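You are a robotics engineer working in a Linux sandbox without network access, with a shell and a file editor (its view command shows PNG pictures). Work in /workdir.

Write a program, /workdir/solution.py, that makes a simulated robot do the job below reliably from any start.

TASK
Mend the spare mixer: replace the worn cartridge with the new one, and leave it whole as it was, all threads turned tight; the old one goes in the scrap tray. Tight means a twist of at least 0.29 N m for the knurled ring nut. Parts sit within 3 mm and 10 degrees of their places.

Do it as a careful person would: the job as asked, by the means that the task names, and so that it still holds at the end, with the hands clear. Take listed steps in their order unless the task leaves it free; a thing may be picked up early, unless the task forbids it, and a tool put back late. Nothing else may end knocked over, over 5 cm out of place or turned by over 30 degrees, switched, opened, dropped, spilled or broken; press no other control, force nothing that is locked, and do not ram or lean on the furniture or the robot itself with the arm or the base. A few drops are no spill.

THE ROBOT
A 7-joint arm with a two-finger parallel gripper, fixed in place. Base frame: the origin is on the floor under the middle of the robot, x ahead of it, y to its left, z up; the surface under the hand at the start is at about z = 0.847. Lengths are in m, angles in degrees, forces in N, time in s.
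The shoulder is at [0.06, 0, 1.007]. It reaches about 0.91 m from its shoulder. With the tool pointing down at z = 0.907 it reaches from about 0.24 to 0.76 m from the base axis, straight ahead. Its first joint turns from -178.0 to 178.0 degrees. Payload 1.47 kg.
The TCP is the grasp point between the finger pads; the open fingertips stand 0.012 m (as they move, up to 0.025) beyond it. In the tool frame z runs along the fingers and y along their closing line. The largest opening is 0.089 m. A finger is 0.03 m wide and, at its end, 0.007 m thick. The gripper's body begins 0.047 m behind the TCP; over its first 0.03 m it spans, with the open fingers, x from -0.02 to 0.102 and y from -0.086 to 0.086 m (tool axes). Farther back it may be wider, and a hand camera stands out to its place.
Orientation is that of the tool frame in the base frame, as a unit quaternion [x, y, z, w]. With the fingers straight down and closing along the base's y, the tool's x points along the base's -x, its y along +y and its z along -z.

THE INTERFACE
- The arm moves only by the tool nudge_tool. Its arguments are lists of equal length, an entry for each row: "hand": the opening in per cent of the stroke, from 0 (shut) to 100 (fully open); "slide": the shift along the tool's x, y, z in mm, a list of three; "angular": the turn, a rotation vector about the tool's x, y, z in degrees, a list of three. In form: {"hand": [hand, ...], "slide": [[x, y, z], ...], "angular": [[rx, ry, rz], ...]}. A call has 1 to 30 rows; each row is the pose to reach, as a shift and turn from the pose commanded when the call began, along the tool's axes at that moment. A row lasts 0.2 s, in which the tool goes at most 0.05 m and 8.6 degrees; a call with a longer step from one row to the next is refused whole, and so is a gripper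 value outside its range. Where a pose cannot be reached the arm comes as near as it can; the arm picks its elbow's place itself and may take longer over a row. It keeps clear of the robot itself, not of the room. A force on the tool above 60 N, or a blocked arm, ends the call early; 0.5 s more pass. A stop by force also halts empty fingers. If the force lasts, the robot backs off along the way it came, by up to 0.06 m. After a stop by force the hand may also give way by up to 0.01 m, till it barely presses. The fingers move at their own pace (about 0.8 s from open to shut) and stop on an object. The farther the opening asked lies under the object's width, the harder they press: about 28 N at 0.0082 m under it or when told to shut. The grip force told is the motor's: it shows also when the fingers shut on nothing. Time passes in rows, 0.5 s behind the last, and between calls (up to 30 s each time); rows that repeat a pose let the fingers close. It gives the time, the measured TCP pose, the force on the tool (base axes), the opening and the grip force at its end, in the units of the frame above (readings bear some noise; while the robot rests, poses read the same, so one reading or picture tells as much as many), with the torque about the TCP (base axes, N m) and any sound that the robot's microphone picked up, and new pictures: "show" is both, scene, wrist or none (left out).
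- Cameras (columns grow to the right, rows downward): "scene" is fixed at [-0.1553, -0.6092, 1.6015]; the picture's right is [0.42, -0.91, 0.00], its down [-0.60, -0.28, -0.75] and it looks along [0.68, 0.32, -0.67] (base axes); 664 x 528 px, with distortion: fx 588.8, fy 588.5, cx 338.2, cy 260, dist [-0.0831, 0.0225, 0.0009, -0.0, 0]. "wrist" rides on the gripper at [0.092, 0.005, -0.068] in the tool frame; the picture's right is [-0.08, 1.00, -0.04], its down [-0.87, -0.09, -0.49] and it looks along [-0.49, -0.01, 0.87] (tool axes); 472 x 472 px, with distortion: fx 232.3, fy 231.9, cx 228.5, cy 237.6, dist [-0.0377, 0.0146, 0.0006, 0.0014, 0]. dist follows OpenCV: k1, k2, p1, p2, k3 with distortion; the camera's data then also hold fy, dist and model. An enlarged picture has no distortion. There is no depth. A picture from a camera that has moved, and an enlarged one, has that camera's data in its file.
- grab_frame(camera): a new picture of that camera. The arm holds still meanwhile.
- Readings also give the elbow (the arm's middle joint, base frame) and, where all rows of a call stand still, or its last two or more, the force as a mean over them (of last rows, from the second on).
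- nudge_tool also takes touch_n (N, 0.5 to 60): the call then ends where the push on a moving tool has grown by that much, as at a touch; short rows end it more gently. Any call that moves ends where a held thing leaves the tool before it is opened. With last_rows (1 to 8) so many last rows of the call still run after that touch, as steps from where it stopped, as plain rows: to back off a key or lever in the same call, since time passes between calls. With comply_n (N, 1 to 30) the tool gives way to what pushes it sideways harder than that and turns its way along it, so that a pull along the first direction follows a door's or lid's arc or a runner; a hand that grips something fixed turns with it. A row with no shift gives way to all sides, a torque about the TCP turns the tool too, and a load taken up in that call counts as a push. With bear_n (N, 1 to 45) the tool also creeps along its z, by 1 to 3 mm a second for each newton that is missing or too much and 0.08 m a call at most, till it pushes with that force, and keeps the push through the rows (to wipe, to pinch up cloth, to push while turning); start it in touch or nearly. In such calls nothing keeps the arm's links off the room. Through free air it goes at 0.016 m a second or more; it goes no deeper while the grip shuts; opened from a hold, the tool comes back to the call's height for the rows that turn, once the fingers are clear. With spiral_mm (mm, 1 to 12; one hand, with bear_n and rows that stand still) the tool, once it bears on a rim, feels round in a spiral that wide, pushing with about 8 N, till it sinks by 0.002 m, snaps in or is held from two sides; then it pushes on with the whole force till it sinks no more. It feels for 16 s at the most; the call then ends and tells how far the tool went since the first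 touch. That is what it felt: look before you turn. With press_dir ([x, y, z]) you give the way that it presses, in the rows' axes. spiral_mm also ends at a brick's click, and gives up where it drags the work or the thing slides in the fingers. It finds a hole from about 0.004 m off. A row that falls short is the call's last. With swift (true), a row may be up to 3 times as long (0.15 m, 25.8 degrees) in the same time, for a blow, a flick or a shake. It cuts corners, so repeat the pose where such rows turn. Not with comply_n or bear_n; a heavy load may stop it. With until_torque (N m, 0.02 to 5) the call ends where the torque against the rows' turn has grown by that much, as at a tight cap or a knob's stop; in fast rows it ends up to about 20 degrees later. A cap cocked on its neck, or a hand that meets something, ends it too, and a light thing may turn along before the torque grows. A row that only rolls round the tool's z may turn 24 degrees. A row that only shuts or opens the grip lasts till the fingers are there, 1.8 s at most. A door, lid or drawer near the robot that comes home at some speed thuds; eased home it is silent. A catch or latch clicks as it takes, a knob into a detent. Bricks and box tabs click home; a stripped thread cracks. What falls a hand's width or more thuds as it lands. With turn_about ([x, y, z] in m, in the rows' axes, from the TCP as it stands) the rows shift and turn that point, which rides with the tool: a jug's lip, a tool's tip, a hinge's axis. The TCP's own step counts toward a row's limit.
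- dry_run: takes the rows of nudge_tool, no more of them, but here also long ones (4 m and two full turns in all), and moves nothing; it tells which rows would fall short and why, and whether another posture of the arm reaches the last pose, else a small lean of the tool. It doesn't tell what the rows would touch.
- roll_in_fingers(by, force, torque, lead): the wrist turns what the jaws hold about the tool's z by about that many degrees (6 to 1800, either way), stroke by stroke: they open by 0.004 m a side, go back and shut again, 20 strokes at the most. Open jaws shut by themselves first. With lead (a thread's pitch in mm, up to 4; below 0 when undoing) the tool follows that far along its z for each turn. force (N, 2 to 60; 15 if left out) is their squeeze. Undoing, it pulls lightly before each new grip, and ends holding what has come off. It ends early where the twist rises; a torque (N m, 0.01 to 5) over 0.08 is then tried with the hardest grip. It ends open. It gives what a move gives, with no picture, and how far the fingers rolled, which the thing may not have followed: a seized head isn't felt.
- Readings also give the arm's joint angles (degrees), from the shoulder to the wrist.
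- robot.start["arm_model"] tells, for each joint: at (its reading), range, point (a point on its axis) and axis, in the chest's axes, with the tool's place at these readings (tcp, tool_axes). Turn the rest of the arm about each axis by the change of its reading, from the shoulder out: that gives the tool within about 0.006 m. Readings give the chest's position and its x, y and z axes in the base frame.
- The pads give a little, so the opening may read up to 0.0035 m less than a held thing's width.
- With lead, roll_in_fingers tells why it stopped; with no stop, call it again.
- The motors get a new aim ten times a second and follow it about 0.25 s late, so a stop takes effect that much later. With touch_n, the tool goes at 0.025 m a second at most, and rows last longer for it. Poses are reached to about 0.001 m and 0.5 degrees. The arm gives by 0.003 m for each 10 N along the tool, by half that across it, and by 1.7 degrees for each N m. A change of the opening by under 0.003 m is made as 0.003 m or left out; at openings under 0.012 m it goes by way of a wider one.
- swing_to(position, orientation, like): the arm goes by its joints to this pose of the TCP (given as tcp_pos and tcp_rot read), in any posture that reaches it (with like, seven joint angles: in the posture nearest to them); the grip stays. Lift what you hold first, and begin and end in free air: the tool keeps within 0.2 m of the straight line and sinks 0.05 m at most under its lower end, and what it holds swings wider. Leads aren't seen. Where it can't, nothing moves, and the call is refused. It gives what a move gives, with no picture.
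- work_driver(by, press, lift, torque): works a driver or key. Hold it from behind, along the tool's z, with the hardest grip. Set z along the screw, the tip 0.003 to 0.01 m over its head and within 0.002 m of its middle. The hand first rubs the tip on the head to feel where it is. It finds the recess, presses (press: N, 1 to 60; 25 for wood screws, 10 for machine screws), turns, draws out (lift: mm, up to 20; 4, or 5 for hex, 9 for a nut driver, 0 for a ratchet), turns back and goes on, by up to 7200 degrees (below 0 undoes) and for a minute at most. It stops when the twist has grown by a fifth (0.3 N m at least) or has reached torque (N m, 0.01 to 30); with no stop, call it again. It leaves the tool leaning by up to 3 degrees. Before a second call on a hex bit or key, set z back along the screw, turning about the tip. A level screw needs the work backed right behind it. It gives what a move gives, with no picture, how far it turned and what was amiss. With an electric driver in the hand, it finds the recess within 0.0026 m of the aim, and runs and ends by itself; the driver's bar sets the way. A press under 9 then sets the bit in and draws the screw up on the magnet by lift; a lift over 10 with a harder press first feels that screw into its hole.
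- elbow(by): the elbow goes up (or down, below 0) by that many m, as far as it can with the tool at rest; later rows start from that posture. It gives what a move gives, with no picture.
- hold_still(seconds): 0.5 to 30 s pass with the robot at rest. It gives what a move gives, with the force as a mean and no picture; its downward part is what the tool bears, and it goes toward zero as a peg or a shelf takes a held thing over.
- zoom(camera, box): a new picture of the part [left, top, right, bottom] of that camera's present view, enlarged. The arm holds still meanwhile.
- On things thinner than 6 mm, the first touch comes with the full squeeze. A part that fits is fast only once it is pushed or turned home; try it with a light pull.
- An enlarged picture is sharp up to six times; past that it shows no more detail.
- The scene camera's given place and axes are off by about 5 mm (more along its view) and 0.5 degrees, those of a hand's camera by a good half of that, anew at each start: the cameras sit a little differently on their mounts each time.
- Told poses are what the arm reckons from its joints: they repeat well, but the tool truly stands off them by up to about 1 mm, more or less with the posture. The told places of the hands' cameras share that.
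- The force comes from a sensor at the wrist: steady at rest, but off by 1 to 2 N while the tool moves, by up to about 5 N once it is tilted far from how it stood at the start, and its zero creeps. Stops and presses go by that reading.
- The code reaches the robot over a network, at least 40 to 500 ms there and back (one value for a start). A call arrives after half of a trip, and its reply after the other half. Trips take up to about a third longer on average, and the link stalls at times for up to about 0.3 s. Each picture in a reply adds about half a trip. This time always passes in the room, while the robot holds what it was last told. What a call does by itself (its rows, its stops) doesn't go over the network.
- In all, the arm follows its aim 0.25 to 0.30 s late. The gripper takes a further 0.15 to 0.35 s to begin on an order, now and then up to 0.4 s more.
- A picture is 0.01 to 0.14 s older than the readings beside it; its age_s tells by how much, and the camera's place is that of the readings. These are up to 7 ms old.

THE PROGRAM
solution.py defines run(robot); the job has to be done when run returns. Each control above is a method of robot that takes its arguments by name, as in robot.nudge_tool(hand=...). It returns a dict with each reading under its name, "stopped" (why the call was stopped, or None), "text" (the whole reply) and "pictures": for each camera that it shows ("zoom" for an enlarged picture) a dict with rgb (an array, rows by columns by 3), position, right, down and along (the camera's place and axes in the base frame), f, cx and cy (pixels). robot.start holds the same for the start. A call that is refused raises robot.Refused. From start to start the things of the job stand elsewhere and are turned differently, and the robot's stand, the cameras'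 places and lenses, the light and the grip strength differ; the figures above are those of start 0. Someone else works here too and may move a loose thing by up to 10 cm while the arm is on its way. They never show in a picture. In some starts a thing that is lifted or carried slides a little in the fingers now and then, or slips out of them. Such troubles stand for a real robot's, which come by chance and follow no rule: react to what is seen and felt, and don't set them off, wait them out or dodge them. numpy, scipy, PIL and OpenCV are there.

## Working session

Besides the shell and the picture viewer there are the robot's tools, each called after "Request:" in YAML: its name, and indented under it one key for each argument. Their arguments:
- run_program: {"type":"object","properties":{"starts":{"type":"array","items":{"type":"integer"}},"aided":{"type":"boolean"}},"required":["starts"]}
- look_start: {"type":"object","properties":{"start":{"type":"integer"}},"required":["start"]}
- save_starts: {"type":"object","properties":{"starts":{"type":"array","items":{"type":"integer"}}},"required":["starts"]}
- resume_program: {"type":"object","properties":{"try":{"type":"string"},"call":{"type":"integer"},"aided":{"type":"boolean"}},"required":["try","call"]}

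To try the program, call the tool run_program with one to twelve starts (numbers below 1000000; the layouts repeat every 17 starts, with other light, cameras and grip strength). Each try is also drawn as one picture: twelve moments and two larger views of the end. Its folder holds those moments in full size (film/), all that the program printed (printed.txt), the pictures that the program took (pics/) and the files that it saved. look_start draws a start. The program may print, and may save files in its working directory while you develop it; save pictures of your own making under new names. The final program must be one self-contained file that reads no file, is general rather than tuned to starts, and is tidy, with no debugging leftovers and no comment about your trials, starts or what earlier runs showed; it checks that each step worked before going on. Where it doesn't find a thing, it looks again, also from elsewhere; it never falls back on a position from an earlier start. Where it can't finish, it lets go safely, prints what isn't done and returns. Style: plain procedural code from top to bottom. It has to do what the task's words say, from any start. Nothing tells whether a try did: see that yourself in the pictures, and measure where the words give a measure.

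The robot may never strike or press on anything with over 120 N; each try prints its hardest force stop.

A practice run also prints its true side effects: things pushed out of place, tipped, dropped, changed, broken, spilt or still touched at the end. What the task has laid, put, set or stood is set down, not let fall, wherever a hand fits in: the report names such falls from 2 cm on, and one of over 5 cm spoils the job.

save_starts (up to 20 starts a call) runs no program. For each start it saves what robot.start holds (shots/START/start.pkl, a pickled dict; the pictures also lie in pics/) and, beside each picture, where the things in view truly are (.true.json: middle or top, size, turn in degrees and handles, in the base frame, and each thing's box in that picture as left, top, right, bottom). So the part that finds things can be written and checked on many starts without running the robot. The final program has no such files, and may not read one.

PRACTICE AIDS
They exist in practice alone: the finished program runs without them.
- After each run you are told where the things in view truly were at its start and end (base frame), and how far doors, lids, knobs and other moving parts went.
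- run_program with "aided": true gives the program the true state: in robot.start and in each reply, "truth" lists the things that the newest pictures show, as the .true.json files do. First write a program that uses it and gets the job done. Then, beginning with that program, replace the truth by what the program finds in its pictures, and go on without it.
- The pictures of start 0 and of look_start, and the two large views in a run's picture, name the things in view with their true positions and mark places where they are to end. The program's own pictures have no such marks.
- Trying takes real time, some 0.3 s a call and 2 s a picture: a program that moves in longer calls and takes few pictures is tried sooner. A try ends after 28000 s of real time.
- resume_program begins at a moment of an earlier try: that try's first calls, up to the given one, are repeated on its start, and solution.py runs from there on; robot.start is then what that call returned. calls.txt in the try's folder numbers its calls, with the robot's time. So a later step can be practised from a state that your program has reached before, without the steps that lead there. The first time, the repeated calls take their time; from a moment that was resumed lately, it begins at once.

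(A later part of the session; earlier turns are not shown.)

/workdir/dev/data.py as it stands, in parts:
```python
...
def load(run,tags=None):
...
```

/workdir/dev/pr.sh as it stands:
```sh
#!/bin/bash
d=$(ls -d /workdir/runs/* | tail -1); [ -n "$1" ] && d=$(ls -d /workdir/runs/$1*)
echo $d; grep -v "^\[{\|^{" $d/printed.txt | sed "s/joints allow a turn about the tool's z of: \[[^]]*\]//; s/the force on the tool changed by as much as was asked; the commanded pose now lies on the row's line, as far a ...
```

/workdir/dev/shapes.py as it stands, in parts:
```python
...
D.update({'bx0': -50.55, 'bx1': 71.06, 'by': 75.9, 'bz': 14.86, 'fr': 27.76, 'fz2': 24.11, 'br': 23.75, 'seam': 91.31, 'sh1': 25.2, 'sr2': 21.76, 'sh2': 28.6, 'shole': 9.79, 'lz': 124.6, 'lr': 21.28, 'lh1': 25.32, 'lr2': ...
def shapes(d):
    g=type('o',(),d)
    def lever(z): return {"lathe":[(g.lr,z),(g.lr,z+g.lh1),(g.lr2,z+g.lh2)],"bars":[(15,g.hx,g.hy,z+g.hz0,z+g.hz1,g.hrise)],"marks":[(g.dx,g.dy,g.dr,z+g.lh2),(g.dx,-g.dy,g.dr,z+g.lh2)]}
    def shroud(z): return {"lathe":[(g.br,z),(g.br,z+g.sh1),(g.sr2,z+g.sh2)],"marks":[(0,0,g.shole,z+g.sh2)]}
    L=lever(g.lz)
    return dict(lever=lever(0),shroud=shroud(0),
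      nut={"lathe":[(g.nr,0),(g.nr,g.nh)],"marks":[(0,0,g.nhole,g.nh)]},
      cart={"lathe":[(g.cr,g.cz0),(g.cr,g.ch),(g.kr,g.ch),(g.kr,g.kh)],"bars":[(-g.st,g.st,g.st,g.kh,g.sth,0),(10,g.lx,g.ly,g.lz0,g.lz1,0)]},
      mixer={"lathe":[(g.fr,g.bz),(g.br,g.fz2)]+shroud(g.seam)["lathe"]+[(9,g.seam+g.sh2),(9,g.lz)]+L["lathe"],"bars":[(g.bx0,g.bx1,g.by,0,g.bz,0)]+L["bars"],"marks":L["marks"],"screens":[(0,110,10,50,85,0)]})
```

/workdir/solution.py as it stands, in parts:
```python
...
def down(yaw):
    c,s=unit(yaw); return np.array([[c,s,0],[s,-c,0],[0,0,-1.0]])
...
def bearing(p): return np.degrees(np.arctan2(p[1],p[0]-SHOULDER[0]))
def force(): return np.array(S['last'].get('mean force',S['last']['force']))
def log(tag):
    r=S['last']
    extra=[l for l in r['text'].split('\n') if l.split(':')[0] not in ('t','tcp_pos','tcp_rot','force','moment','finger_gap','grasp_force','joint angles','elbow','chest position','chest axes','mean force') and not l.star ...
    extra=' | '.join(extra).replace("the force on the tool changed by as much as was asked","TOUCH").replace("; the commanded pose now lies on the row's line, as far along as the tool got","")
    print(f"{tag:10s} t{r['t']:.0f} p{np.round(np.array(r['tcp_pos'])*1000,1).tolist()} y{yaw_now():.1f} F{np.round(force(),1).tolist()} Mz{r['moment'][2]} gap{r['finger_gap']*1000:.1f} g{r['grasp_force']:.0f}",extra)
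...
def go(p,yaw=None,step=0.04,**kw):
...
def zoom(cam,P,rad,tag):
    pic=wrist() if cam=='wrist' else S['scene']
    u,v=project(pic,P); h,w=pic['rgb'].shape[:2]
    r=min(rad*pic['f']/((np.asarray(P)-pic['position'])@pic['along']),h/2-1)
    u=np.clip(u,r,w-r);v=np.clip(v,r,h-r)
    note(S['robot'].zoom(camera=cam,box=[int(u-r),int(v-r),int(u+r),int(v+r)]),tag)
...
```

```bash
cd /workdir/dev; python3 - <<'E'
import pickle,numpy as np
for i in (0,3,7,16):
    s=pickle.load(open(f'../shots/{i}/start.pkl','rb'))
    print({k:v for k,v in s.items() if k not in('pictures','text','arm_model')})
print(s['arm_model']); print({k:v for k,v in s['pictures']['wrist'].items() if k!='rgb'})
E
./pr.sh 011_start21 230 | head -150; python3 - <<'E'
import pickle
d,_=pickle.load(open('/workdir/dev/cal.pkl','rb'))
s=open('/workdir/dev/shapes.py').read()
s=s.replace("def shapes","D.update(%s)\ndef shapes"%{k:round(float(v),2) for k,v in d.items()})
open('/workdir/dev/shapes.py','w').write(s)
E
python3 s11.py 99 2>/dev/null
```

```text
{'stopped': None, 't': 0.0, 'tcp_pos': [0.404, -0.0151, 1.2156], 'tcp_rot': [-0.001, 1.0, 0.0, 0.0], 'force': [-0.2, 0.0, -0.1], 'moment': [-0.01, -0.02, 0.0], 'finger_gap': 0.0889, 'grasp_force': 0.0, 'joint angles': [75.8, -35.8, -44.7, 92.1, -26.5, 112.7, -153.8], 'elbow': [0.0609, -0.1459, 1.2659], 'chest position': [-0.0001, 0.0001, 1.0071], 'chest axes': [[1.0, 0.0002, 0.0], [-0.0002, 1.0, 0.0], [0.0, 0.0, 1.0]]}
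{'stopped': None, 't': 0.0, 'tcp_pos': [0.4684, 0.2567, 1.0969], 'tcp_rot': [-0.001, 1.0, 0.001, 0.0], 'force': [0.2, 0.0, -0.1], 'moment': [0.01, 0.02, 0.0], 'finger_gap': 0.0887, 'grasp_force': 0.1, 'joint angles': [27.5, 1.0, 4.7, 94.4, 0.0, 84.5, -147.9], 'elbow': [0.109, 0.0301, 1.2991], 'chest position': [-0.0001, -0.0001, 1.007], 'chest axes': [[1.0, -0.0002, 0.0], [0.0002, 1.0, 0.0], [0.0, 0.0, 1.0]]}
{'stopped': None, 't': 0.0, 'tcp_pos': [0.1286, -0.3577, 1.042], 'tcp_rot': [0.0, 1.0, 0.0, 0.0], 'force': [-0.1, 0.1, 0.0], 'moment': [-0.01, -0.01, 0.0], 'finger_gap': 0.089, 'grasp_force': 0.1, 'joint angles': [-79.4, -22.4, 0.2, 126.6, 0.1, 75.7, 100.8], 'elbow': [0.0492, 0.0618, 1.2979], 'chest position': [0.0, -0.0, 1.0071], 'chest axes': [[1.0, 0.0, 0.0], [0.0, 1.0, 0.0], [0.0, 0.0, 1.0]]}
{'stopped': None, 't': 0.0, 'tcp_pos': [0.5267, -0.0901, 0.9051], 'tcp_rot': [-0.002, 1.0, -0.001, 0.0], 'force': [0.0, 0.0, 0.0], 'moment': [0.0, 0.0, 0.0], 'finger_gap': 0.0889, 'grasp_force': 0.1, 'joint angles': [65.2, 50.5, -92.9, 117.5, 52.9, 74.9, 131.6], 'elbow': [0.2021, 0.1821, 1.195], 'chest position': [-0.0001, 0.0, 1.007], 'chest axes': [[1.0, 0.0003, 0.0], [-0.0003, 1.0, 0.0], [0.0, 0.0, 1.0]]}
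{'at': [65.2, 50.5, -92.9, 117.53, 52.91, 74.87, 131.55], 'range': [[-175.0, 175.0], [-116.0, 118.0], [-175.0, 175.0], [-3.0, 181.0], [-175.0, 175.0], [-95.0, 178.0], [-175.0, 175.0]], 'point': [[0.06, 0.0, 0.0], [0.06, 0.0, 0.0], [0.1548, 0.2052, 0.1864], [0.2017, 0.1817, 0.1884], [0.476, -0.0332, 0.1447], [0.476, -0.0332, 0.1447], [0.5266, -0.0901, 0.0478]], 'axis': [[0.0, 0.0, 1.0], [-0.9078, 0.4195, 0.0], [0.3237, 0.7005, 0.6361], [0.3125, 0.5554, -0.7706], [0.6423, -0.7212, -0.2594], [0.7467, 0.6652, -0.0004], [0.0008, -0.0015, -1.0]], 'slides': [False, False, False, False, False, False, False], 'tcp': [0.5267, -0.0904, -0.102], 'tool_axes': [[-1.0, -0.0025, -0.0008], [-0.0025, 1.0, -0.0015], [0.0008, -0.0015, -1.0]]}
{'position': array([ 0.4327, -0.0938,  0.9747]), 'right': array([0.0435, 0.9991, 0.0069]), 'down': array([ 0.8246, -0.0397,  0.5643]), 'along': array([ 0.5641, -0.019 , -0.8255]), 'f': 239.7, 'cx': 247.5, 'cy': 239.1, 'fy': 239.1, 'dist': array([-0.0827,  0.0305, -0.0009, -0.0011,  0.    ]), 'model': 'radial', 'age_s': 0.024}
/workdir/runs/011_start21
swing      t4 p[130.8, -368.8, 1247.1] y-79.0 F[0.2, 0.0, 0.0] Mz0.0 gap88.7 g0 
[-71.5, -9.3, -6.4, 79.3, -1.1, 110.1, 0.8]
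lever probe t54 p[503.9, -331.9, 971.3] y-42.3 F[-0.3, 0.1, 0.4] Mz0.0 gap0.0 g23 stopped in row 7: TOUCH
    ext 0.0235
at         t59 p[504.2, -331.8, 942.6] y-42.3 F[0.2, -0.2, 0.1] Mz0.0 gap74.7 g0 
grip       t62 p[504.2, -331.7, 942.9] y-42.3 F[0.1, -0.1, 0.5] Mz-0.06 gap46.7 g28 
     inhand mixer lever [-31.8  -0.4   7.8] dyaw -89.7 tilt 0
!!         t67 p[504.1, -332.5, 983.3] y-42.3 F[-0.2, -0.1, -2.2] Mz0.01 gap46.7 g27 heard: pop
pulled     t67 p[504.1, -332.5, 983.3] y-42.3 F[-0.2, -0.1, -2.2] Mz0.01 gap46.7 g27 heard: pop
     inhand mixer lever [-31.6  -0.4   8.1] dyaw -89.7 tilt 0
     inhand mixer lever [-32.5  -0.1   7.3] dyaw -89.5 tilt 0
set        t75 p[504.2, -162.6, 804.6] y-42.5 F[0.1, -0.1, -2.1] Mz0.0 gap46.7 g28 stopped in row 8: TOUCH
shroud probe t86 p[504.1, -332.1, 935.5] y-41.9 F[-0.1, 0.2, 0.4] Mz0.0 gap26.0 g0 stopped in row 7: TOUCH
    ext 0.025
at         t95 p[503.9, -332.0, 905.4] y48.2 F[0.2, -0.1, -0.2] Mz0.0 gap70.0 g0 
!!         t96 p[503.8, -331.7, 904.7] y47.8 F[0.1, 0.0, -0.2] Mz0.0 gap51.5 g28 heard: pop
grip       t98 p[503.8, -331.7, 904.7] y47.8 F[0.1, 0.0, -0.1] Mz0.0 gap51.5 g28 
!!         t99 p[503.8, -331.7, 904.7] y47.8 F[0.1, 0.0, -0.2] Mz0.0 gap70.0 g0 heard: snap
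at         t103 p[504.2, -332.3, 905.5] y-41.9 F[0.1, 0.0, -0.1] Mz0.0 gap70.0 g0 
grip       t106 p[503.6, -331.5, 905.2] y-41.9 F[0.2, 0.1, 0.2] Mz0.16 gap51.5 g28 
axis [ 0.50380991 -0.331689  ] [-0.00019009  0.000311  ]
grip       t111 p[503.6, -331.5, 905.4] y-41.9 F[0.2, -0.0, -0.1] Mz-0.15 gap51.5 g27 
     inhand chrome shroud [ 0.6  0.  10.4] dyaw -90.1 tilt 0
!!         t115 p[503.7, -331.5, 935.0] y-41.9 F[0.3, -0.1, -0.4] Mz-0.01 gap51.5 g28 heard: pop
pulled     t115 p[503.7, -331.5, 935.0] y-41.9 F[0.3, -0.1, -0.4] Mz-0.01 gap51.5 g28 heard: pop
     inhand chrome shroud [ 1.1 -0.1 11.5] dyaw -90.1 tilt 0
     inhand chrome shroud [ 1.1 -0.5 10.2] dyaw -89.8 tilt 0
set        t126 p[633.7, -212.1, 804.3] y-42.2 F[-0.2, 0.3, 0.7] Mz-0.01 gap51.5 g28 stopped in row 9: TOUCH
nut probe  t140 p[504.0, -331.4, 930.5] y-41.6 F[-0.2, 0.1, 0.6] Mz0.0 gap24.0 g0 stopped in row 7: TOUCH
    ext 0.0255
undo       t151 p[504.1, -331.7, 904.3] y-143.9 F[0.5, -0.2, 0.9] Mz0.02 gap44.7 g27 
undo       t152 p[504.0, -331.6, 904.3] y-140.8 F[0.8, 0.1, 0.7] Mz-0.03 gap44.7 g28 
undo       t153 p[504.0, -331.7, 904.3] y-137.9 F[0.5, 0.1, 0.7] Mz0.03 gap44.7 g27 
tug        t158 p[504.1, -331.7, 905.4] y101.9 F[3.1, -0.4, -6.6] Mz-0.03 gap44.7 g28 
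tug        t173 p[503.9, -331.9, 906.7] y93.1 F[1.8, 0.1, -6.6] Mz0.03 gap44.7 g28 
tug        t185 p[504.0, -331.5, 907.8] y93.3 F[1.7, -0.5, -6.6] Mz0.03 gap45.2 g28 
tug        t199 p[503.9, -331.5, 908.6] y93.0 F[4.3, -0.8, -7.4] Mz-0.02 gap45.5 g28 
tug        t212 p[503.7, -331.6, 912.8] y93.4 F[0.2, -0.0, -0.7] Mz-0.01 gap44.7 g28 
free after 1200
     inhand knurled ring nut [ 0.4 -0.1 14.2] dyaw -133.8 tilt 0
     inhand knurled ring nut [ 0.2 -0.2 15.1] dyaw -133.8 tilt 0
     inhand knurled ring nut [ 0.2  0.1 14. ] dyaw -133.9 tilt 0
set        t232 p[474.2, -511.7, 803.6] y-42.1 F[0.2, 0.3, 0.5] Mz0.0 gap44.7 g28 stopped in row 9: TOUCH
stem probe t243 p[504.1, -331.7, 962.4] y-41.6 F[0.1, 0.3, 0.7] Mz0.0 gap0.0 g19 stopped in row 7: TOUCH
    ext 0.0241
grip       t250 p[503.7, -331.7, 927.3] y-42.1 F[0.2, 0.1, 0.1] Mz0.0 gap20.0 g28 
     inhand worn cartridge [-1.2 -0.1 24.3] dyaw -89.9 tilt 0
pulled     t256 p[504.0, -331.2, 981.2] y-42.1 F[0.2, 0.1, -0.3] Mz0.0 gap20.0 g28 
     inhand worn cartridge [-1.8 -0.2 25.2] dyaw -89.9 tilt 0
     inhand worn cartridge [-1.9  0.2 24.6] dyaw -89.9 tilt 1
set        t264 p[333.4, -404.6, 841.8] y-56.1 F[0.3, 0.0, 0.3] Mz0.0 gap20.0 g28 stopped in row 9: TOUCH
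tray [ 0.333 -0.404] [0.333, -0.405, 0.782]
grip       t288 p[388.6, -239.8, 838.4] y86.8 F[-4.5, 14.0, 9.6] Mz0.23 gap20.0 g27 
     inhand new cartridge [-5.3 -0.1 25.4] dyaw -89.8 tilt 0
     inhand new cartridge [-5.  -0.1 25.1] dyaw -90.3 tilt 1
touch      t301 p[505.1, -332.5, 947.3] y-41.8 F[3.0, -2.3, -2.3] Mz0.01 gap20.0 g28 stopped in row 15: TOUCH
     over home 0.0203
     push 20.2 3.19
     push 15.9 3.53
     push 12.6 4.2
     push 9.4 4.16
     push 5.5 4.12
     push 1.7 5.22
     push 1.6 12.31
     push 1.0 16.28
     push 0.9 22.35
     push -1.7 25.0
     push -1.9 30.75
     push -1.9 37.42
     push -1.9 44.15
    {'name': 'new cartridge', 'centre': [0.503, -0.33, 0.903], 'size': [0.028, 0.032, 0.071], 'yaw': -132.0, 'tilt': 0, 'foot_top_z': [0.867, 0.938]}
grip       t336 p[474.3, -512.1, 804.0] y-42.1 F[0.3, -0.2, 0.2] Mz0.0 gap44.7 g28 
     inhand knurled ring nut [-0.1  0.  14.7] dyaw -133.9 tilt 0
     inhand knurled ring nut [-0.1 -0.6 15.2] dyaw -133.8 tilt 0
nut on     t348 p[504.1, -331.9, 913.6] y-42.2 F[0.3, -0.3, 0.6] Mz0.01 gap44.7 g28 stopped in row 22: TOUCH
    over free 0.0008187499999999792
screw      t362 p[504.7, -331.4, 906.0] y-166.9 F[2.6, 1.5, 2.4] Mz0.03 gap44.7 g28 
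screw      t377 p[504.3, -331.6, 904.3] y-166.6 F[0.7, 0.0, 2.8] Mz0.04 gap45.2 g28 
screw      t392 p[503.9, -331.8, 904.1] y-167.3 F[0.4, -0.1, 2.9] Mz0.03 gap45.5 g27 
screw      t406 p[504.5, -331.6, 904.5] y-166.8 F[-0.1, 1.4, 3.9] Mz0.03 gap45.2 g28 
screw      t420 p[503.7, -331.6, 904.5] y-167.3 F[0.3, 0.3, 3.2] Mz0.01 gap45.2 g28 
!!         t430 p[504.2, -331.9, 904.3] y-13.4 F[1.5, -0.1, 0.5] Mz-0.02 gap44.7 g26 stopped in row 11: the torque grew by the amount asked; the commanded pose is now the measured one
screw      t430 p[504.2, -331.9, 904.3] y-13.4 F[1.5, -0.1, 0.5] Mz-0.02 gap44.7 g26 stopped in row 11: the torque grew by the amount asked; the commanded pose is now the measured one
turned 1287.110939214928
   nutyaw -14.0
tight      t451 p[504.2, -331.8, 904.5] y-27.4 F[0.0, -0.0, 0.4] Mz0.01 gap68.5 g0 fingers rolled: 10.0 | strokes: 2 | stopped: the twist at the wrist rose to the torque asked for
   nutyaw -28.0
tight      t472 p[504.3, -332.6, 904.3] y-67.3 F[-0.1, -0.3, 0.5] Mz0.0 gap66.8 g0 fingers rolled: 60.0 | strokes: 3
   nutyaw -31.0
grip       t487 p[633.5, -211.8, 804.1] y-42.1 F[0.2, 0.0, 0.5] Mz0.01 gap51.5 g27 
     inhand chrome shroud [ 1.1 -0.5 10.9] dyaw -89.9 tilt 0
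     inhand chrome shroud [ 0.4 -0.8 11.5] dyaw -90.1 tilt 0
!!         t504 p[503.4, -331.4, 905.5] y-42.1 F[0.7, -0.2, -1.2] Mz0.01 gap51.5 g27 heard: snap | stopped in row 14: TOUCH
touch      t504 p[503.4, -331.4, 905.5] y-42.1 F[0.7, -0.2, -1.2] Mz0.01 gap51.5 g27 heard: snap | stopped in row 14: TOUCH
     over home 0.0003
     push 0.2 4.72
     push 0.2 11.06
     push 0.1 17.22
     push -5.8 13.47
     push -9.1 15.12
     push -9.3 19.82
     push -14.0 18.49
     push -14.1 24.7
     push -14.2 30.17
     push -14.4 36.3
     push -14.4 41.85
     push -14.4 47.66
    {'name': 'chrome shroud', 'centre': [0.504, -0.332, 0.895], 'size': [0.052, 0.052, 0.032], 'yaw': -132.0, 'tilt': 0, 'foot_top_z': [0.879, 0.91]}
grip       t540 p[503.9, -163.2, 805.0] y-42.8 F[0.2, 0.1, 0.6] Mz0.01 gap46.7 g27 
     inhand mixer lever [-31.3   0.1   7.1] dyaw -88.5 tilt 0
     inhand mixer lever [-32.   -0.1   7.6] dyaw -88.9 tilt 0
touch      t550 p[504.0, -331.5, 944.4] y-41.9 F[0.1, 0.2, -0.7] Mz0.01 gap46.7 g27 stopped in row 17: TOUCH
     over home 0.0018
     push 1.7 4.29
     push 1.5 9.99
     push 1.4 15.94
     push 0.3 20.0
     push -2.8 20.59
     push -5.7 20.87
     push -9.7 21.39
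     push -9.7 27.38
     push -9.8 33.25
     push -9.9 39.36
     push -10.0 45.35
    {'name': 'mixer lever', 'centre': [0.48, -0.311, 0.936], 'size': [0.047, 0.111, 0.039], 'yaw': -131.0, 'tilt': 0, 'foot_top_z': [0.917, 0.956]}
DONE
                                                                                                                                                                                                                                      
_start1 |1.3 0.3 -0.1 0.81 |-0.1 0.2 -0.0 0.94 |0.1 0.0 0.2 0.92 |0.9 0.8 -1.6 0.79 |0.9 0.3 0.4 0.81 |-0.3 0.3 0.5 0.90 |-0.5 0.4 -0.0 0.96 |1.0 0.8 0.0 0.82
_start8 |0.1 0.5 0.1 0.87 |-0.0 0.8 0.2 0.96 |0.1 0.7 0.1 0.87 |0.5 0.5 -0.1 0.82 |0.3 -0.3 -0.3 0.82 |1.0 0.5 -0.2 0.89 |-1.3 0.5 0.2 0.97 |-0.2 0.4 0.2 0.80
start16 |-0.2 -0.6 0.0 0.91 |-0.1 0.2 0.1 0.95 |0.9 -0.2 -0.1 0.94 |-0.2 0.1 -0.6 0.81 |-0.1 -0.7 -0.8 0.79 |0.7 -0.1 0.1 0.95 |-0.1 0.4 0.1 0.95 |-0.0 0.4 0.0 0.91
start17 |-0.2 0.7 0.4 0.78 |-0.1 1.0 -0.1 0.95 |0.1 0.8 0.3 0.87 |0.0 0.2 0.2 0.81 |-1.2 1.2 -0.2 0.81 |0.2 0.6 -0.1 0.87 |0.6 0.5 -0.3 0.95 |0.7 0.9 0.2 0.81
start19 |0.4 -0.5 -0.2 0.77 |-0.3 -0.9 0.1 0.94 |-0.3 -0.7 0.0 0.88 |0.9 -0.4 -2.0 0.78
start20 |-1.5 0.1 0.2 0.86 |-0.6 -0.1 0.4 0.97 |-0.4 0.2 0.4 0.95 |-0.3 0.5 0.3 0.82 |0.2 -0.1 -0.6 0.76 |-0.4 0.1 0.1 0.95 |-0.7 0.8 -0.3 0.97 |-1.9 0.3 0.2 0.82
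start21 |-0.7 -0.3 0.3 0.75 |0.8 -0.0 -0.0 0.96 |0.4 -0.5 -0.1 0.92 |-0.1 -0.4 0.4 0.78 |-3.6 -0.8 -0.8 0.76 |0.1 0.3 0.2 0.93 |0.8 0.1 0.1 0.96 |-0.2 -0.2 0.2 0.72
start22 |1.2 1.2 -0.7 0.75 |0.2 0.4 0.0 0.96 |0.7 1.4 -1.3 0.82 |1.1 0.1 -1.4 0.84 |0.2 -0.5 -0.0 0.80 |0.9 0.2 0.0 0.84 |0.2 0.1 0.1 0.96 |1.2 -0.1 0.0 0.72
start23 |1.0 -0.6 -0.3 0.85 |0.3 -0.7 -0.2 0.92 |0.0 -0.3 0.1 0.88 |0.1 -0.5 -1.0 0.73 |-0.7 -1.5 -0.3 0.77 |-0.3 -1.2 -0.1 0.88 |0.1 -0.9 0.3 0.93 |0.8 -0.3 -0.1 0.88
start24 |2.0 1.6 -0.0 0.91 |0.3 1.8 0.2 0.94 |1.1 1.6 -0.2 0.89 |-1.4 3.3 0.6 0.62 |0.6 1.1 -0.5 0.78 |1.4 1.6 0.2 0.90 |-0.9 2.0 -0.1 0.95 |1.7 2.1 -0.2 0.93
start26 |-0.8 0.1 -0.3 0.92 |-0.3 0.1 -0.2 0.95 |0.8 0.6 0.1 0.94 |1.5 0.9 -1.7 0.83 |0.2 0.0 -0.6 0.81 |0.8 0.4 0.1 0.93 |0.6 0.9 0.4 0.97 |0.1 0.2 -0.2 0.93
start27 |0.1 1.1 0.2 0.88 |-0.2 1.3 0.0 0.96 |-0.7 0.8 -0.1 0.91 |2.6 1.9 -3.4 0.80 |-0.7 0.4 -0.2 0.79 |1.0 1.1 -0.1 0.90 |0.6 1.0 0.1 0.96 |0.3 1.8 -0.0 0.79
start28 |0.2 0.9 -0.2 0.81 |0.3 0.7 -0.1 0.96 |0.7 1.1 0.1 0.94 |0.4 0.7 -0.2 0.81 |-0.5 0.4 0.2 0.78 |0.8 1.6 -0.2 0.92 |0.2 0.8 -0.1 0.96 |0.8 0.6 0.3 0.75
start29 |0.9 0.4 0.0 0.75 |0.8 0.7 0.3 0.97 |0.1 1.1 0.2 0.89 |0.3 0.3 -0.0 0.80 |0.9 0.0 -0.5 0.70 |-0.5 0.6 0.2 0.84 |0.2 0.8 0.1 0.97 |2.0 1.6 -0.1 0.81
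start30 |0.2 -0.2 0.0 0.75 |0.2 0.3 -0.2 0.97 |-0.2 0.3 0.0 0.92 |1.8 0.6 -3.1 0.84 |0.8 -0.8 0.1 0.83 |-0.2 0.3 0.2 0.91 |-0.2 0.1 -0.0 0.97 |0.2 -0.1 0.2 0.78
```

```bash
cd /workdir/dev; cat > core.py <<'E'
"""Replaces the worn cartridge of a mixer tap.

The hand camera finds the work by colour and by fitting the outlines of the parts to its pictures; touch gives the
mixer's exact axis and heights. Lever, shroud and ring nut come off and are stood on free spots, the worn cartridge is
set in the scrap tray, the new one goes in, and the three parts go back on.

Lengths are in metres and angles in degrees. Shapes are in millimetres and are scaled to the mixer at hand.
"""
from types import SimpleNamespace

import cv2
import numpy as np
from scipy.spatial.transform import Rotation

# A shape has a turned profile ("lathe": radius, z), blocks with and without sharp edges ("bars" and "screens": x0, x1,
# half width, z0, z1, rise along x) and flat circles ("marks": x, y, radius, z). Handle, spout and lug point along x.
LEVER = {"lathe": [(21.3, 0), (21.3, 25.4), (18.25, 28.45)], "bars": [(15, 77.8, 7.2, 21.3, 23.8, 10.2)],
         "marks": [(8.3, 5.1, 2.35, 28.45), (8.3, -5.1, 2.35, 28.45)]}
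SHROUD = {"lathe": [(23.8, 0), (23.8, 25.2), (21.8, 28.6)], "marks": [(0, 0, 9.8, 28.6)]}
NUT = {"lathe": [(20.6, 0), (20.6, 21.2)], "marks": [(0, 0, 9.6, 21.2)]}
CARTRIDGE = {"lathe": [(12.65, 1.6), (12.65, 29.45), (9.15, 29.45), (9.15, 46.65)],
             "bars": [(-3.5, 3.5, 3.5, 46.65, 63.4, 0), (10, 16, 2.35, 21.85, 29.3, 0)]}
BOARD = {"bars": [(-60.7, 60.7, 75.75, 0, 15, 0)]}
STAND = {"lathe": [(28.4, 15), (23.8, 24.6), (23.8, 91.2), (16, 110)], "bars": [(-50.5, 70.85, 75.75, 0, 15, 0)],
         "screens": [(0, 112, 11, 50, 88, 0), (-12, 12, 100, 0, 8, 0)]}
MIXER = {"lathe": [(28.4, 15), (23.8, 24.6), (23.8, 91.2), (23.8, 116.4), (21.8, 119.8), (9, 119.8), (9, 124.45),
                   (21.3, 124.45), (21.3, 149.8), (18.25, 152.9)],
         "bars": STAND["bars"] + [(15, 77.8, 7.2, 145.7, 148.3, 10.2)], "screens": STAND["screens"],
         "marks": [(8.3, 5.1, 2.35, 152.9), (8.3, -5.1, 2.35, 152.9)]}

# seat: height of the part's foot on the mixer; top: its own height on the axis; shoulder: the level above which it is
# gripped; width: its width there; entry: below this height over the seat it can no longer catch on a rim.
PARTS = {
    "lever": SimpleNamespace(shape=LEVER, seat=124.45, top=28.45, shoulder=0, width=42.2, entry=3.5),
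    "shroud": SimpleNamespace(shape=SHROUD, seat=91.2, top=28.6, shoulder=0, width=46.7, entry=5),
    "nut": SimpleNamespace(shape=NUT, seat=98.5, top=21.2, shoulder=0, width=40.5, entry=3),
    "worn cartridge": SimpleNamespace(shape=CARTRIDGE, seat=81, top=63.4, shoulder=30, width=17.9, entry=26),
    "new cartridge": SimpleNamespace(shape=CARTRIDGE, seat=81, top=63.4, shoulder=30, width=17.9, entry=26),
}
STEM_TOP = 145          # mm
NUT_TIGHT = 92          # mm, foot of the nut when it is screwed home
PITCH = 1.5             # mm

# Log ratios red/green and blue/green, less those of the table: middle and half width.
TINTS = {"table": ((0, 0), (0.052, 0.1)), "wood": ((0.3, -0.19), (0.14, 0.15)),
         "red": ((0.95, -0.05), (0.4, 0.5)), "blue": ((-0.3, 0.7), (0.55, 0.45))}
MOUNT_PLAY = [0.002, 0.002, 0.004, 0.004, 0.004, 0.004]     # how far the camera may sit off its data, m and rad

SHOULDER = np.array([0.06, 0, 1.007])
FLIP = np.diag([1.0, -1, -1])   # between the tool's axes and the hand's, whose z is up when the fingers point down
TIPS = 0.0245                   # nearly shut fingertips beyond the TCP
OPENING = 0.0889
MAX_TWIST = 155
CELL = 0.005
UP = np.array([0, 0, 1.0])

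arm = SimpleNamespace()
site = SimpleNamespace()


class Mishap(Exception):
    """A step did not come out as it should."""


# ---------------------------------------------------------------- geometry

def unit(angle):
    return np.array([np.cos(np.radians(angle)), np.sin(np.radians(angle)), 0 * angle]).T


def heading(v):
    return np.degrees(np.arctan2(v[..., 1], v[..., 0]))


def wrap(angle):
    return (angle + 180) % 360 - 180


def apart(a, b):
    return np.linalg.norm((a - b)[..., :2], axis=-1)


def turn(axes, angles):
    return Rotation.from_euler(axes, angles, degrees=True).as_matrix()


def grid(*spans):
    """All points of a box round zero; a span is half the length and the step."""
    axes = [np.arange(-round(half / step), round(half / step) + 1) * step for half, step in spans]
    return np.stack(np.meshgrid(*axes, indexing="ij"), -1).reshape(-1, len(axes))


def upright(shape, p, yaw, scale):
    """A body: a shape with its place, its turn, and its scale across and along its z."""
    return {"shape": shape, "p": np.array(p, float), "R": turn("z", yaw), "scale": np.array(scale, float)}


def placed(body, points):
    return body["p"] + np.asarray(points) @ (body["R"] * body["scale"][[0, 0, 1]] / 1000).T


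def carried(body, p, R):
    """The body as seen from outside a frame that stands at p, R."""
    return dict(body, p=p + R @ body["p"], R=R @ body["R"])


def yaw_of(body):
    return heading(body["R"][:, 0])


def pieces(body):
    """The corner points of the body's convex pieces."""
    shape, groups = body["shape"], []
    for x0, x1, half, z0, z1, rise in shape.get("bars", []) + shape.get("screens", []):
        groups.append([(x, y, z + lift) for x, lift in ((x0, 0), (x1, rise)) for y in (-half, half) for z in (z0, z1)])
    if "lathe" in shape:
        groups.append(np.vstack([r * unit(np.arange(0, 360, 30)) + z * UP for r, z in shape["lathe"]]))
    return [placed(body, group) for group in groups]


def inside(shape, points, skin=0.3):
    x, y, z = np.moveaxis(points, -1, 0)
    hit = np.zeros(x.shape, bool)
    if "lathe" in shape:
        radii, levels = np.array(shape["lathe"], float).T
        hit = np.hypot(x, y) + skin < np.minimum(*(np.interp(z + dz, levels, radii, 0, 0) for dz in (-skin, skin)))
    for x0, x1, half, z0, z1, rise in shape.get("bars", []) + shape.get("screens", []):
        level = z - rise * (x - x0) / (x1 - x0)
        hit |= (x > x0 + skin) & (x < x1 - skin) & (abs(y) < half - skin) & (level > z0 + skin) & (level < z1 - skin)
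    return hit


def outline(shape, eye, step):
    """Points and tangents of those edges of a shape that an eye sees."""
    lathe = shape.get("lathe", [])
    lines, points, tangents = [], [], []
    for (r, z0), (_, z1) in zip(lathe, lathe[1:]):
        if z1 - z0 > 8 and np.hypot(*eye[:2]) > 1.5 * r:
            for side in (1, -1):
                flank = r * unit(heading(eye) + side * np.degrees(np.arccos(r / np.hypot(*eye[:2]))))
                lines.append((flank + z0 * UP, flank + z1 * UP))
    for x0, x1, half, z0, z1, rise in shape.get("bars", []):
        low, top = ([(x0, -half, z), (x1, -half, z + rise), (x1, half, z + rise), (x0, half, z)] for z in (z0, z1))
        lines += [*zip(top, top[1:] + top[:1]), *zip(low, low[1:] + low[:1]), *zip(low, top)]
    for a, b in np.array(lines, float):
        length = np.linalg.norm(b - a)
        count = int(np.clip(length, 8, 70) / step)
        points.append(a + np.linspace(0.15, 0.85, count)[:, None] * (b - a))
        tangents.append(np.tile((b - a) / length, (count, 1)))
    for x, y, r, z in shape.get("marks", []) + [(0, 0, r, z) for r, z in lathe]:
        angles = np.linspace(0, 360, int(max(6.3 * r, 30) / step), endpoint=False)
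        points.append((x, y, z) + r * unit(angles))
        tangents.append(unit(angles + 90))
    points, tangents = np.vstack(points), np.vstack(tangents)
    rays = (eye - points) / np.linalg.norm(eye - points, axis=1)[:, None]
    hidden = inside(shape, points + np.geomspace(0.7, 170, 40)[:, None, None] * rays).any(0)
    seen = ~hidden & (abs((rays * tangents).sum(1)) < 0.96)
    return points[seen], tangents[seen]


# ---------------------------------------------------------------- pictures

def as_view(picture):
    """An undistorted, smoothed picture with its pinhole camera and a field of edge directions."""
    K = np.array([[picture["f"], 0, picture["cx"]], [0, picture.get("fy", picture["f"]), picture["cy"]], [0, 0, 1.0]])
    rgb = np.ascontiguousarray(picture["rgb"])
    if "dist" in picture:
        maps = cv2.initUndistortRectifyMap(K, np.array(picture["dist"], float), None, K, rgb.shape[1::-1], cv2.CV_32FC1)
        rgb = cv2.remap(rgb, *maps, cv2.INTER_LINEAR, borderMode=cv2.BORDER_REPLICATE)
    tone = cv2.GaussianBlur(rgb.astype(np.float32), (0, 0), 1.0)
    logs = np.log(tone + 12)
    gx, gy = (cv2.Sobel(logs, cv2.CV_32F, *order, scale=0.125) for order in ((1, 0), (0, 1)))
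    xx, yy, xy = (gx * gx).sum(2), (gy * gy).sum(2), (gx * gy).sum(2)
    grain = np.sqrt(np.percentile(xx + yy, 35))
    edges = np.dstack([xx - yy, 2 * xy]) / (xx + yy + (3 * grain + 0.01) ** 2)[..., None]
    return {"K": K, "eye": np.array(picture["position"], float),
            "axes": np.array([picture["right"], picture["down"], picture["along"]], float).T,
            "tone": tone, "chroma": cv2.GaussianBlur(logs[..., [0, 2]] - logs[..., [1]], (0, 0), 0.8),
            "grain": grain, "edges": edges.astype(np.float32)}


def remount(view, fix):
    """The view with its camera shifted and turned along its own axes."""
    return dict(view, eye=view["eye"] + view["axes"] @ fix[:3],
                axes=view["axes"] @ Rotation.from_rotvec(fix[3:]).as_matrix())


def project(view, points):
    h = (points - view["eye"]) @ (view["axes"] @ view["K"].T)
    return h[..., :2] / np.maximum(h[..., 2:], 1e-3)


def sample(image, uv):
    uv = np.clip(uv, -9, 9999).astype(np.float32)
    return cv2.remap(image, uv[..., 0], uv[..., 1], cv2.INTER_LINEAR)


def likeness(view, colour):
    """How like a colour each pixel is, from 0 to 1. The table round the work serves as the white balance."""
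    seen = sample(view["chroma"], project(view, site.cells[50:-50:4, 50:-50:4])).reshape(-1, 2)
    seen = seen[seen.any(1)]
    if len(seen) < 20:
        seen = view["chroma"][::20, ::20].reshape(-1, 2)
    table = np.median(seen[seen[:, 0] <= np.percentile(seen[:, 0], 60)], 0)
    middle, width = TINTS[colour]
    return 0.5 ** ((((view["chroma"] - table - middle) / width) ** 2).sum(2) ** 2).astype(np.float32)


def edge_points(view, body, step):
    """The body's visible edge points: in its own frame, in the picture, and their normals there."""
    eye = 1000 * body["R"].T @ (view["eye"] - body["p"]) / body["scale"][[0, 0, 1]]
    points, tangents = outline(body["shape"], eye, step)
    uv = project(view, placed(body, points))
    along = project(view, placed(body, points + 0.1 * tangents)) - uv
    return points, uv, along[:, ::-1] * [1, -1] / (np.linalg.norm(along, axis=1)[:, None] + 1e-9)


def match(views, bodies, shifts, slack):
    """Moves each body by the shift at which its edges best follow the pictures' and ranks them, best first."""
    fields, ranked = [], []
    for view in views:
        blur = max(1.0, slack * view["K"][0, 0] / np.linalg.norm(bodies[0]["p"] - view["eye"]))
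        fields.append(cv2.GaussianBlur(view["edges"], (0, 0), blur) * float(np.hypot(1, blur / 2)))
    for body in bodies:
        total = np.zeros(len(shifts))
        for view, field in zip(views, fields):
            points, _, n = edge_points(view, body, 4.0)
            seen = sample(field, project(view, placed(body, points) + shifts[:, None]))
            along = seen[..., 0] * (n[:, 0] ** 2 - n[:, 1] ** 2) + seen[..., 1] * 2 * n[:, 0] * n[:, 1]
            total += np.minimum(along, 1).mean(1)
        ranked.append(dict(body, p=body["p"] + shifts[total.argmax()], score=total.max() / len(views)))
    return sorted(ranked, key=lambda body: -body["score"])


def nearest_edges(view, uv, normals, reach):
    """For each point the pixels along its normal to the nearest edge, and how clear that edge is."""
    offsets = np.arange(-np.ceil(reach) - 2, np.ceil(reach) + 2.5, 0.5)
    across, side = uv[:, None] + offsets[:, None] * normals[:, None], normals[:, None, ::-1] * [1, -1]
    line = np.mean([sample(view["tone"], across + k * side) for k in (-3, -1.5, 0, 1.5, 3)], 0)
    step = np.linalg.norm(line[:, 2:] - line[:, :-2], axis=2)
    left, mid, right = step[:, :-2], step[:, 1:-1], step[:, 2:]
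    contrast = (mid / (line[:, 2:-2].mean(2) + 12)) ** 2
    clear = contrast / (contrast + (2 * view["grain"] + 0.01) ** 2) * (mid >= left) * (mid > right)
    best = np.arange(len(uv)), (clear * np.exp(-(offsets[2:-2] / reach) ** 2)).argmax(1)
    fraction = 0.25 * (right[best] - left[best]) / np.maximum(2 * mid[best] - left[best] - right[best], 1e-6)
    within = ((uv > reach + 5) & (uv < np.array(view["tone"].shape[1::-1]) - reach - 6)).all(1)
    return offsets[2:-2][best[1]] + np.clip(fraction, -0.5, 0.5), clear[best] * within


def nudged(body, x):
    return dict(body, p=body["p"] + x[:3], R=Rotation.from_rotvec(x[3:6]).as_matrix() @ body["R"],
                scale=body["scale"] + x[6:8])


def refine(views, body, play, slack):
    """Draws the body's edges onto the pictures'; its score is the share of them that land.

    play tells how far these may be off: place (3), turn (3, rad), scale (2) and the camera's mount (6). Each single
    camera may also be a little off to its sides.
    """
    play = np.diag(np.r_[play, np.zeros(14 - len(play)), [0.0004] * 2 * len(views)])
    play = play[play.any(1)]
    q = np.zeros(len(play))
    for share in (1, 1, 1, 0.7, 0.7, 0.5, 0.5, 0.35, 0.25, 0.2, 0.15, 0.1, 0.1):
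        trials = np.vstack([q @ play, q @ play + 0.01 * play])
        bodies = [nudged(body, x) for x in trials]
        A, b, hits = [np.eye(len(q))], [-q], []
        for i, view in enumerate(views):
            reach = max(2.0, share * slack * view["K"][0, 0] / np.linalg.norm(body["p"] - view["eye"]))
            cameras = [remount(view, x[8:14] + np.r_[x[14 + 2 * i:16 + 2 * i], 0, 0, 0, 0]) for x in trials]
            points, uv, normals = edge_points(cameras[0], bodies[0], 1.5)
            miss, clear = nearest_edges(view, uv, normals, reach)
            weight = clear / (1 + (2 * miss / reach) ** 2) / (1.2 + 0.15 * reach)
            moved = np.array([project(camera, placed(trial, points)) for camera, trial in zip(cameras, bodies)])
            A.append(((moved[1:] - uv) * normals).sum(2).T / 0.01 * weight[:, None])
            b.append(miss * weight)
            hits.append((clear > 0.4) & (abs(miss) < 1.5))
        q += np.linalg.lstsq(np.vstack(A), np.concatenate(b), rcond=None)[0]
    return dict(nudged(body, q @ play), mount=(q @ play)[8:14], score=np.concatenate(hits).mean())


# ---------------------------------------------------------------- the arm

def hand_pose():
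    return np.array(arm.reply["tcp_pos"], float), Rotation.from_quat(arm.reply["tcp_rot"]).as_matrix() @ FLIP


def tcp():
    return hand_pose()[0]


def force():
    return np.array(arm.reply.get("mean force", arm.reply["force"]), float)


def stance(p, yaw, lean=0):
    """A pose as radius and bearing from the shoulder, height, the wrist's twist, and the lean toward the camera."""
    bearing = heading(p - SHOULDER)
    return np.stack(np.broadcast_arrays(apart(p, SHOULDER), bearing, p[..., 2], wrap(bearing - yaw), lean), -1)


def stance_now():
    p, R = hand_pose()
    return stance(p, heading(R[:, 1]) - 90, np.degrees(np.arctan2(R[2, 0], R[2, 2])))


def pose_of(stances):
    radius, bearing, z, twist, lean = np.asarray(stances).T
    p = SHOULDER + (radius * unit(bearing).T).T + np.multiply.outer(z - SHOULDER[2], UP)
    return p, turn("ZY", np.array([bearing - twist, -lean]).T)


def ceiling(radius):
    """The greatest height of the TCP at this radius, with the fingers down."""
    return SHOULDER[2] - 0.247 + np.sqrt(np.maximum(0.642 ** 2 - (radius - 0.076) ** 2, 0))


def send(slides, turns=None, **options):
    """Runs rows, keeps track of what is heard and held, and tells why the call stopped, if it did."""
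    turns = np.zeros((len(slides), 3)) if turns is None else turns
    arm.reply = arm.robot.nudge_tool(hand=[arm.hand] * len(slides), slide=np.asarray(slides, float).tolist(),
                                     angular=np.asarray(turns, float).tolist(), **options)
    text, stopped = arm.reply["text"], arm.reply["stopped"]
    if "snap" in text or "pop" in text:
        arm.snapped = text.rfind("snap") > text.rfind("pop")
    if arm.load and ("left the tool" in (stopped or "") or arm.reply["finger_gap"] < 0.003):
        arm.load = None
        raise Mishap("it slipped out of the fingers")
    return stopped


def follow(stances, step=0.03, **options):
    """Moves through the stances. A stop is an answer where a touch is asked for, and a mishap elsewhere."""
    path = [stance_now()]
    for goal in stances:
        d = goal - path[-1]
        length = np.linalg.norm([d[0], np.radians(d[1]) * max(goal[0], path[-1][0]), d[2]])
        count = int(max(length / step, np.hypot(d[1] - d[3], d[4]) / 7)) + 1
        path += list(np.linspace(path[-1], goal, count + 1)[1:])
    for chunk in np.array_split(np.array(path[1:]), (len(path) + 20) // 22):
        (p, R), (places, turns) = hand_pose(), pose_of(chunk)
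        try:
            stopped = send(1000 * (places - p) @ R @ FLIP,
                           Rotation.from_matrix(R.T @ turns).as_rotvec(degrees=True) @ FLIP, **options)
        except arm.robot.Refused:
            raise Mishap("the arm fell behind its path") from None
        if stopped and "touch_n" not in options:
            raise Mishap(stopped)
        if stopped:
            return stopped
    return None


def settle(goal):
    """Goes to a stance and takes up what the joints' friction leaves over."""
    follow([goal], 0.015)
    for _ in range(3):
        if np.linalg.norm(tcp() - pose_of(goal)[0]) < 0.0005:
            break
        follow([goal + (stance_now() - goal) * [0.4, 0.4, 0.4, 0, 0]])


def go_to_height(z, step=0.02, **options):
    goal = stance_now()
    goal[2] = z
    return follow([goal], step, **options)


def shift(by):
    """A small step that ends at rest, so that the force reads true."""
    send([1000 * np.asarray(by) @ hand_pose()[1] @ FLIP] * 3)


def roll(angle, sink=0, step=22, **options):
    """Turns the wrist clockwise, as seen from above, while it sinks by so many millimetres."""
    shares = np.linspace(0, 1, int(abs(angle) / step) + 2)[1:, None]
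    return send(shares * sink * UP, shares * angle * UP, **options)


def jaws(gap):
    arm.hand = float(np.clip(100 * gap / OPENING, 0, 100))
    send([[0, 0, 0]])


def force_at_rest():
    shift([0, 0, 0])
    return force()


def give_way(load):
    """The sideways step that takes most of this load off the tool."""
    return 0.0001 * load * [1, 1, 0] * (np.hypot(*load[:2]) > 2.5)


def ease(zero):
    """Lets the arm's springiness out, so that it does not jump when the fingers open."""
    for _ in range(6):
        load = force() - zero
        if np.linalg.norm(load) < 4:
            break
        shift(give_way(load) + 0.0003 * load[2] * UP)


def drive(z, limit, zero, until_snap=False):
    """Pushes or pulls straight toward a height, with no more than a force, and tells whether it got there."""
    way = np.sign(z - tcp()[2])
    for _ in range(45):
        load = force() - zero
        spare = limit + way * load[2]
        if way * (z - tcp()[2]) < 0 or spare < 0 or (until_snap and arm.snapped):
            break
        shift(give_way(load) + way * min(0.003, 0.0004 * (spare + 3)) * UP)
    arrived = way * (z - tcp()[2]) < 0
    ease(zero)
    return arrived


def wide_view():
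    return remount(as_view(arm.robot.grab_frame(camera="wrist")["pictures"]["wrist"]), arm.mount)


def close_view(point, radius):
    """An enlarged view of a ball round a point."""
    p, R = hand_pose()
    local = R.T @ (point - p)
    size = np.array(arm.camera["tone"].shape[1::-1])
    half = radius * arm.camera["K"][0, 0] / ((local - arm.camera["eye"]) @ arm.camera["axes"][:, 2])
    half = np.clip(half, 25, size.min() / 2 - 1)
    middle = np.clip(project(arm.camera, local), half, size - half)
    reply = arm.robot.zoom(camera="wrist", box=[int(v) for v in (*(middle - half), *(middle + half))])
    return remount(as_view(reply["pictures"]["zoom"]), arm.mount)


# ---------------------------------------------------------------- the map of the table

def disc(radius):
    return cv2.getStructuringElement(cv2.MORPH_ELLIPSE, (2 * radius + 1, 2 * radius + 1))


def filled(size, corners):
    return cv2.fillConvexPoly(np.zeros(size[:2], np.uint8), cv2.convexHull(np.int32(np.clip(corners, -9e3, 9e3))), 1)


def cell_of(points):
    return np.clip(np.round((points - site.cells[0, 0])[..., :2] / CELL).astype(int), 0, len(site.cells) - 1)


def centre_map(centre):
    site.cells = centre + grid((110 * CELL, CELL), (110 * CELL, CELL), (0, 1)).reshape(221, 221, 3)


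def overlay(views, masks, level):
    """The sum of the views' masks on a plane at that level over the table."""
    return sum(sample(mask, project(view, site.cells + level * UP)) for view, mask in zip(views, masks))


def peaks(heat, radius):
    """The strength and place of each blob of about this radius, strongest first."""
    heat = np.subtract(*(cv2.GaussianBlur(np.float32(heat), (0, 0), k * radius / CELL) for k in (0.7, 1.8)))
    tops = (heat == cv2.dilate(heat, disc(int(1.5 * radius / CELL)))) & (heat > 0.15 * heat.max())
    return sorted(zip(heat[tops], site.cells[tops]), key=lambda peak: -peak[0])[:6]


def find_tray():
    votes = overlay(site.views, [likeness(view, "red") for view in site.views], 0.02)
    for _, place in peaks(votes ** 2, 0.06):
        middle = tuple(cell_of(place))
        labels = cv2.connectedComponents(np.uint8(votes > 0.6 * cv2.dilate(votes, disc(5))[middle]))[1]
        label = cv2.dilate(np.float32(labels), disc(5))[middle]
        centre, (length, width), yaw = cv2.minAreaRect(np.float32(site.cells[labels == label][:, :2]))
        solid = (labels == label).sum() * CELL ** 2 > 0.7 * length * width
        if solid and 0.075 < min(length, width) and max(length, width) < 0.19:
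            shape = {"bars": [(-500 * length, 500 * length, 500 * width, 0, 28, 0)]}
            return upright(shape, [*centre, place[2]], yaw, [1, 1])
    raise Mishap("the scrap tray is not in sight")


def open_ground(view):
    """Where a picture shows the bare table, the board or the tray."""
    mask = np.uint8(likeness(view, "table") > 0.5)
    for body, colour in ((site.stand, "wood"), (site.tray, "red")):
        area = cv2.dilate(filled(mask.shape, project(view, pieces(body)[0])), disc(4))
        mask |= cv2.dilate(area & (likeness(view, colour) > 0.3), disc(3))
    return cv2.dilate(cv2.erode(mask, disc(2)), disc(3))


def draw_map():
    """Carves the space over the table: it is free wherever two views see open ground through it."""
    site.tray = find_tray()
    masks = [open_ground(view) for view in site.views]
    solid = np.uint8(overlay(site.views, masks, 0.01) < 2)
    overhang = cv2.dilate(solid, disc(4))
    site.heights = np.zeros(solid.shape, np.float32)
    for level in np.arange(0.01, 0.3, 0.01):
        solid = cv2.dilate(solid, disc(1)) & overhang & (overlay(site.views, masks, level) < 2)
        site.heights[solid > 0] = level + 0.015
    site.ground = np.float32(overlay(site.views, masks, 0.02))


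def obstacles():
    """Heights over the table, the known things by their shapes, with a narrow, a fair and a wide margin."""
    known = np.zeros_like(site.heights)
    for body in (site.stand, site.tray, *site.parts.values()):
        for corners in pieces(body):
            area = filled(known.shape, cell_of(corners)[:, ::-1])
            site.heights[cv2.dilate(area, disc(3)) > 0] = 0
            known = np.maximum(known, area * np.float32(corners[:, 2].max() - site.stand["p"][2]))
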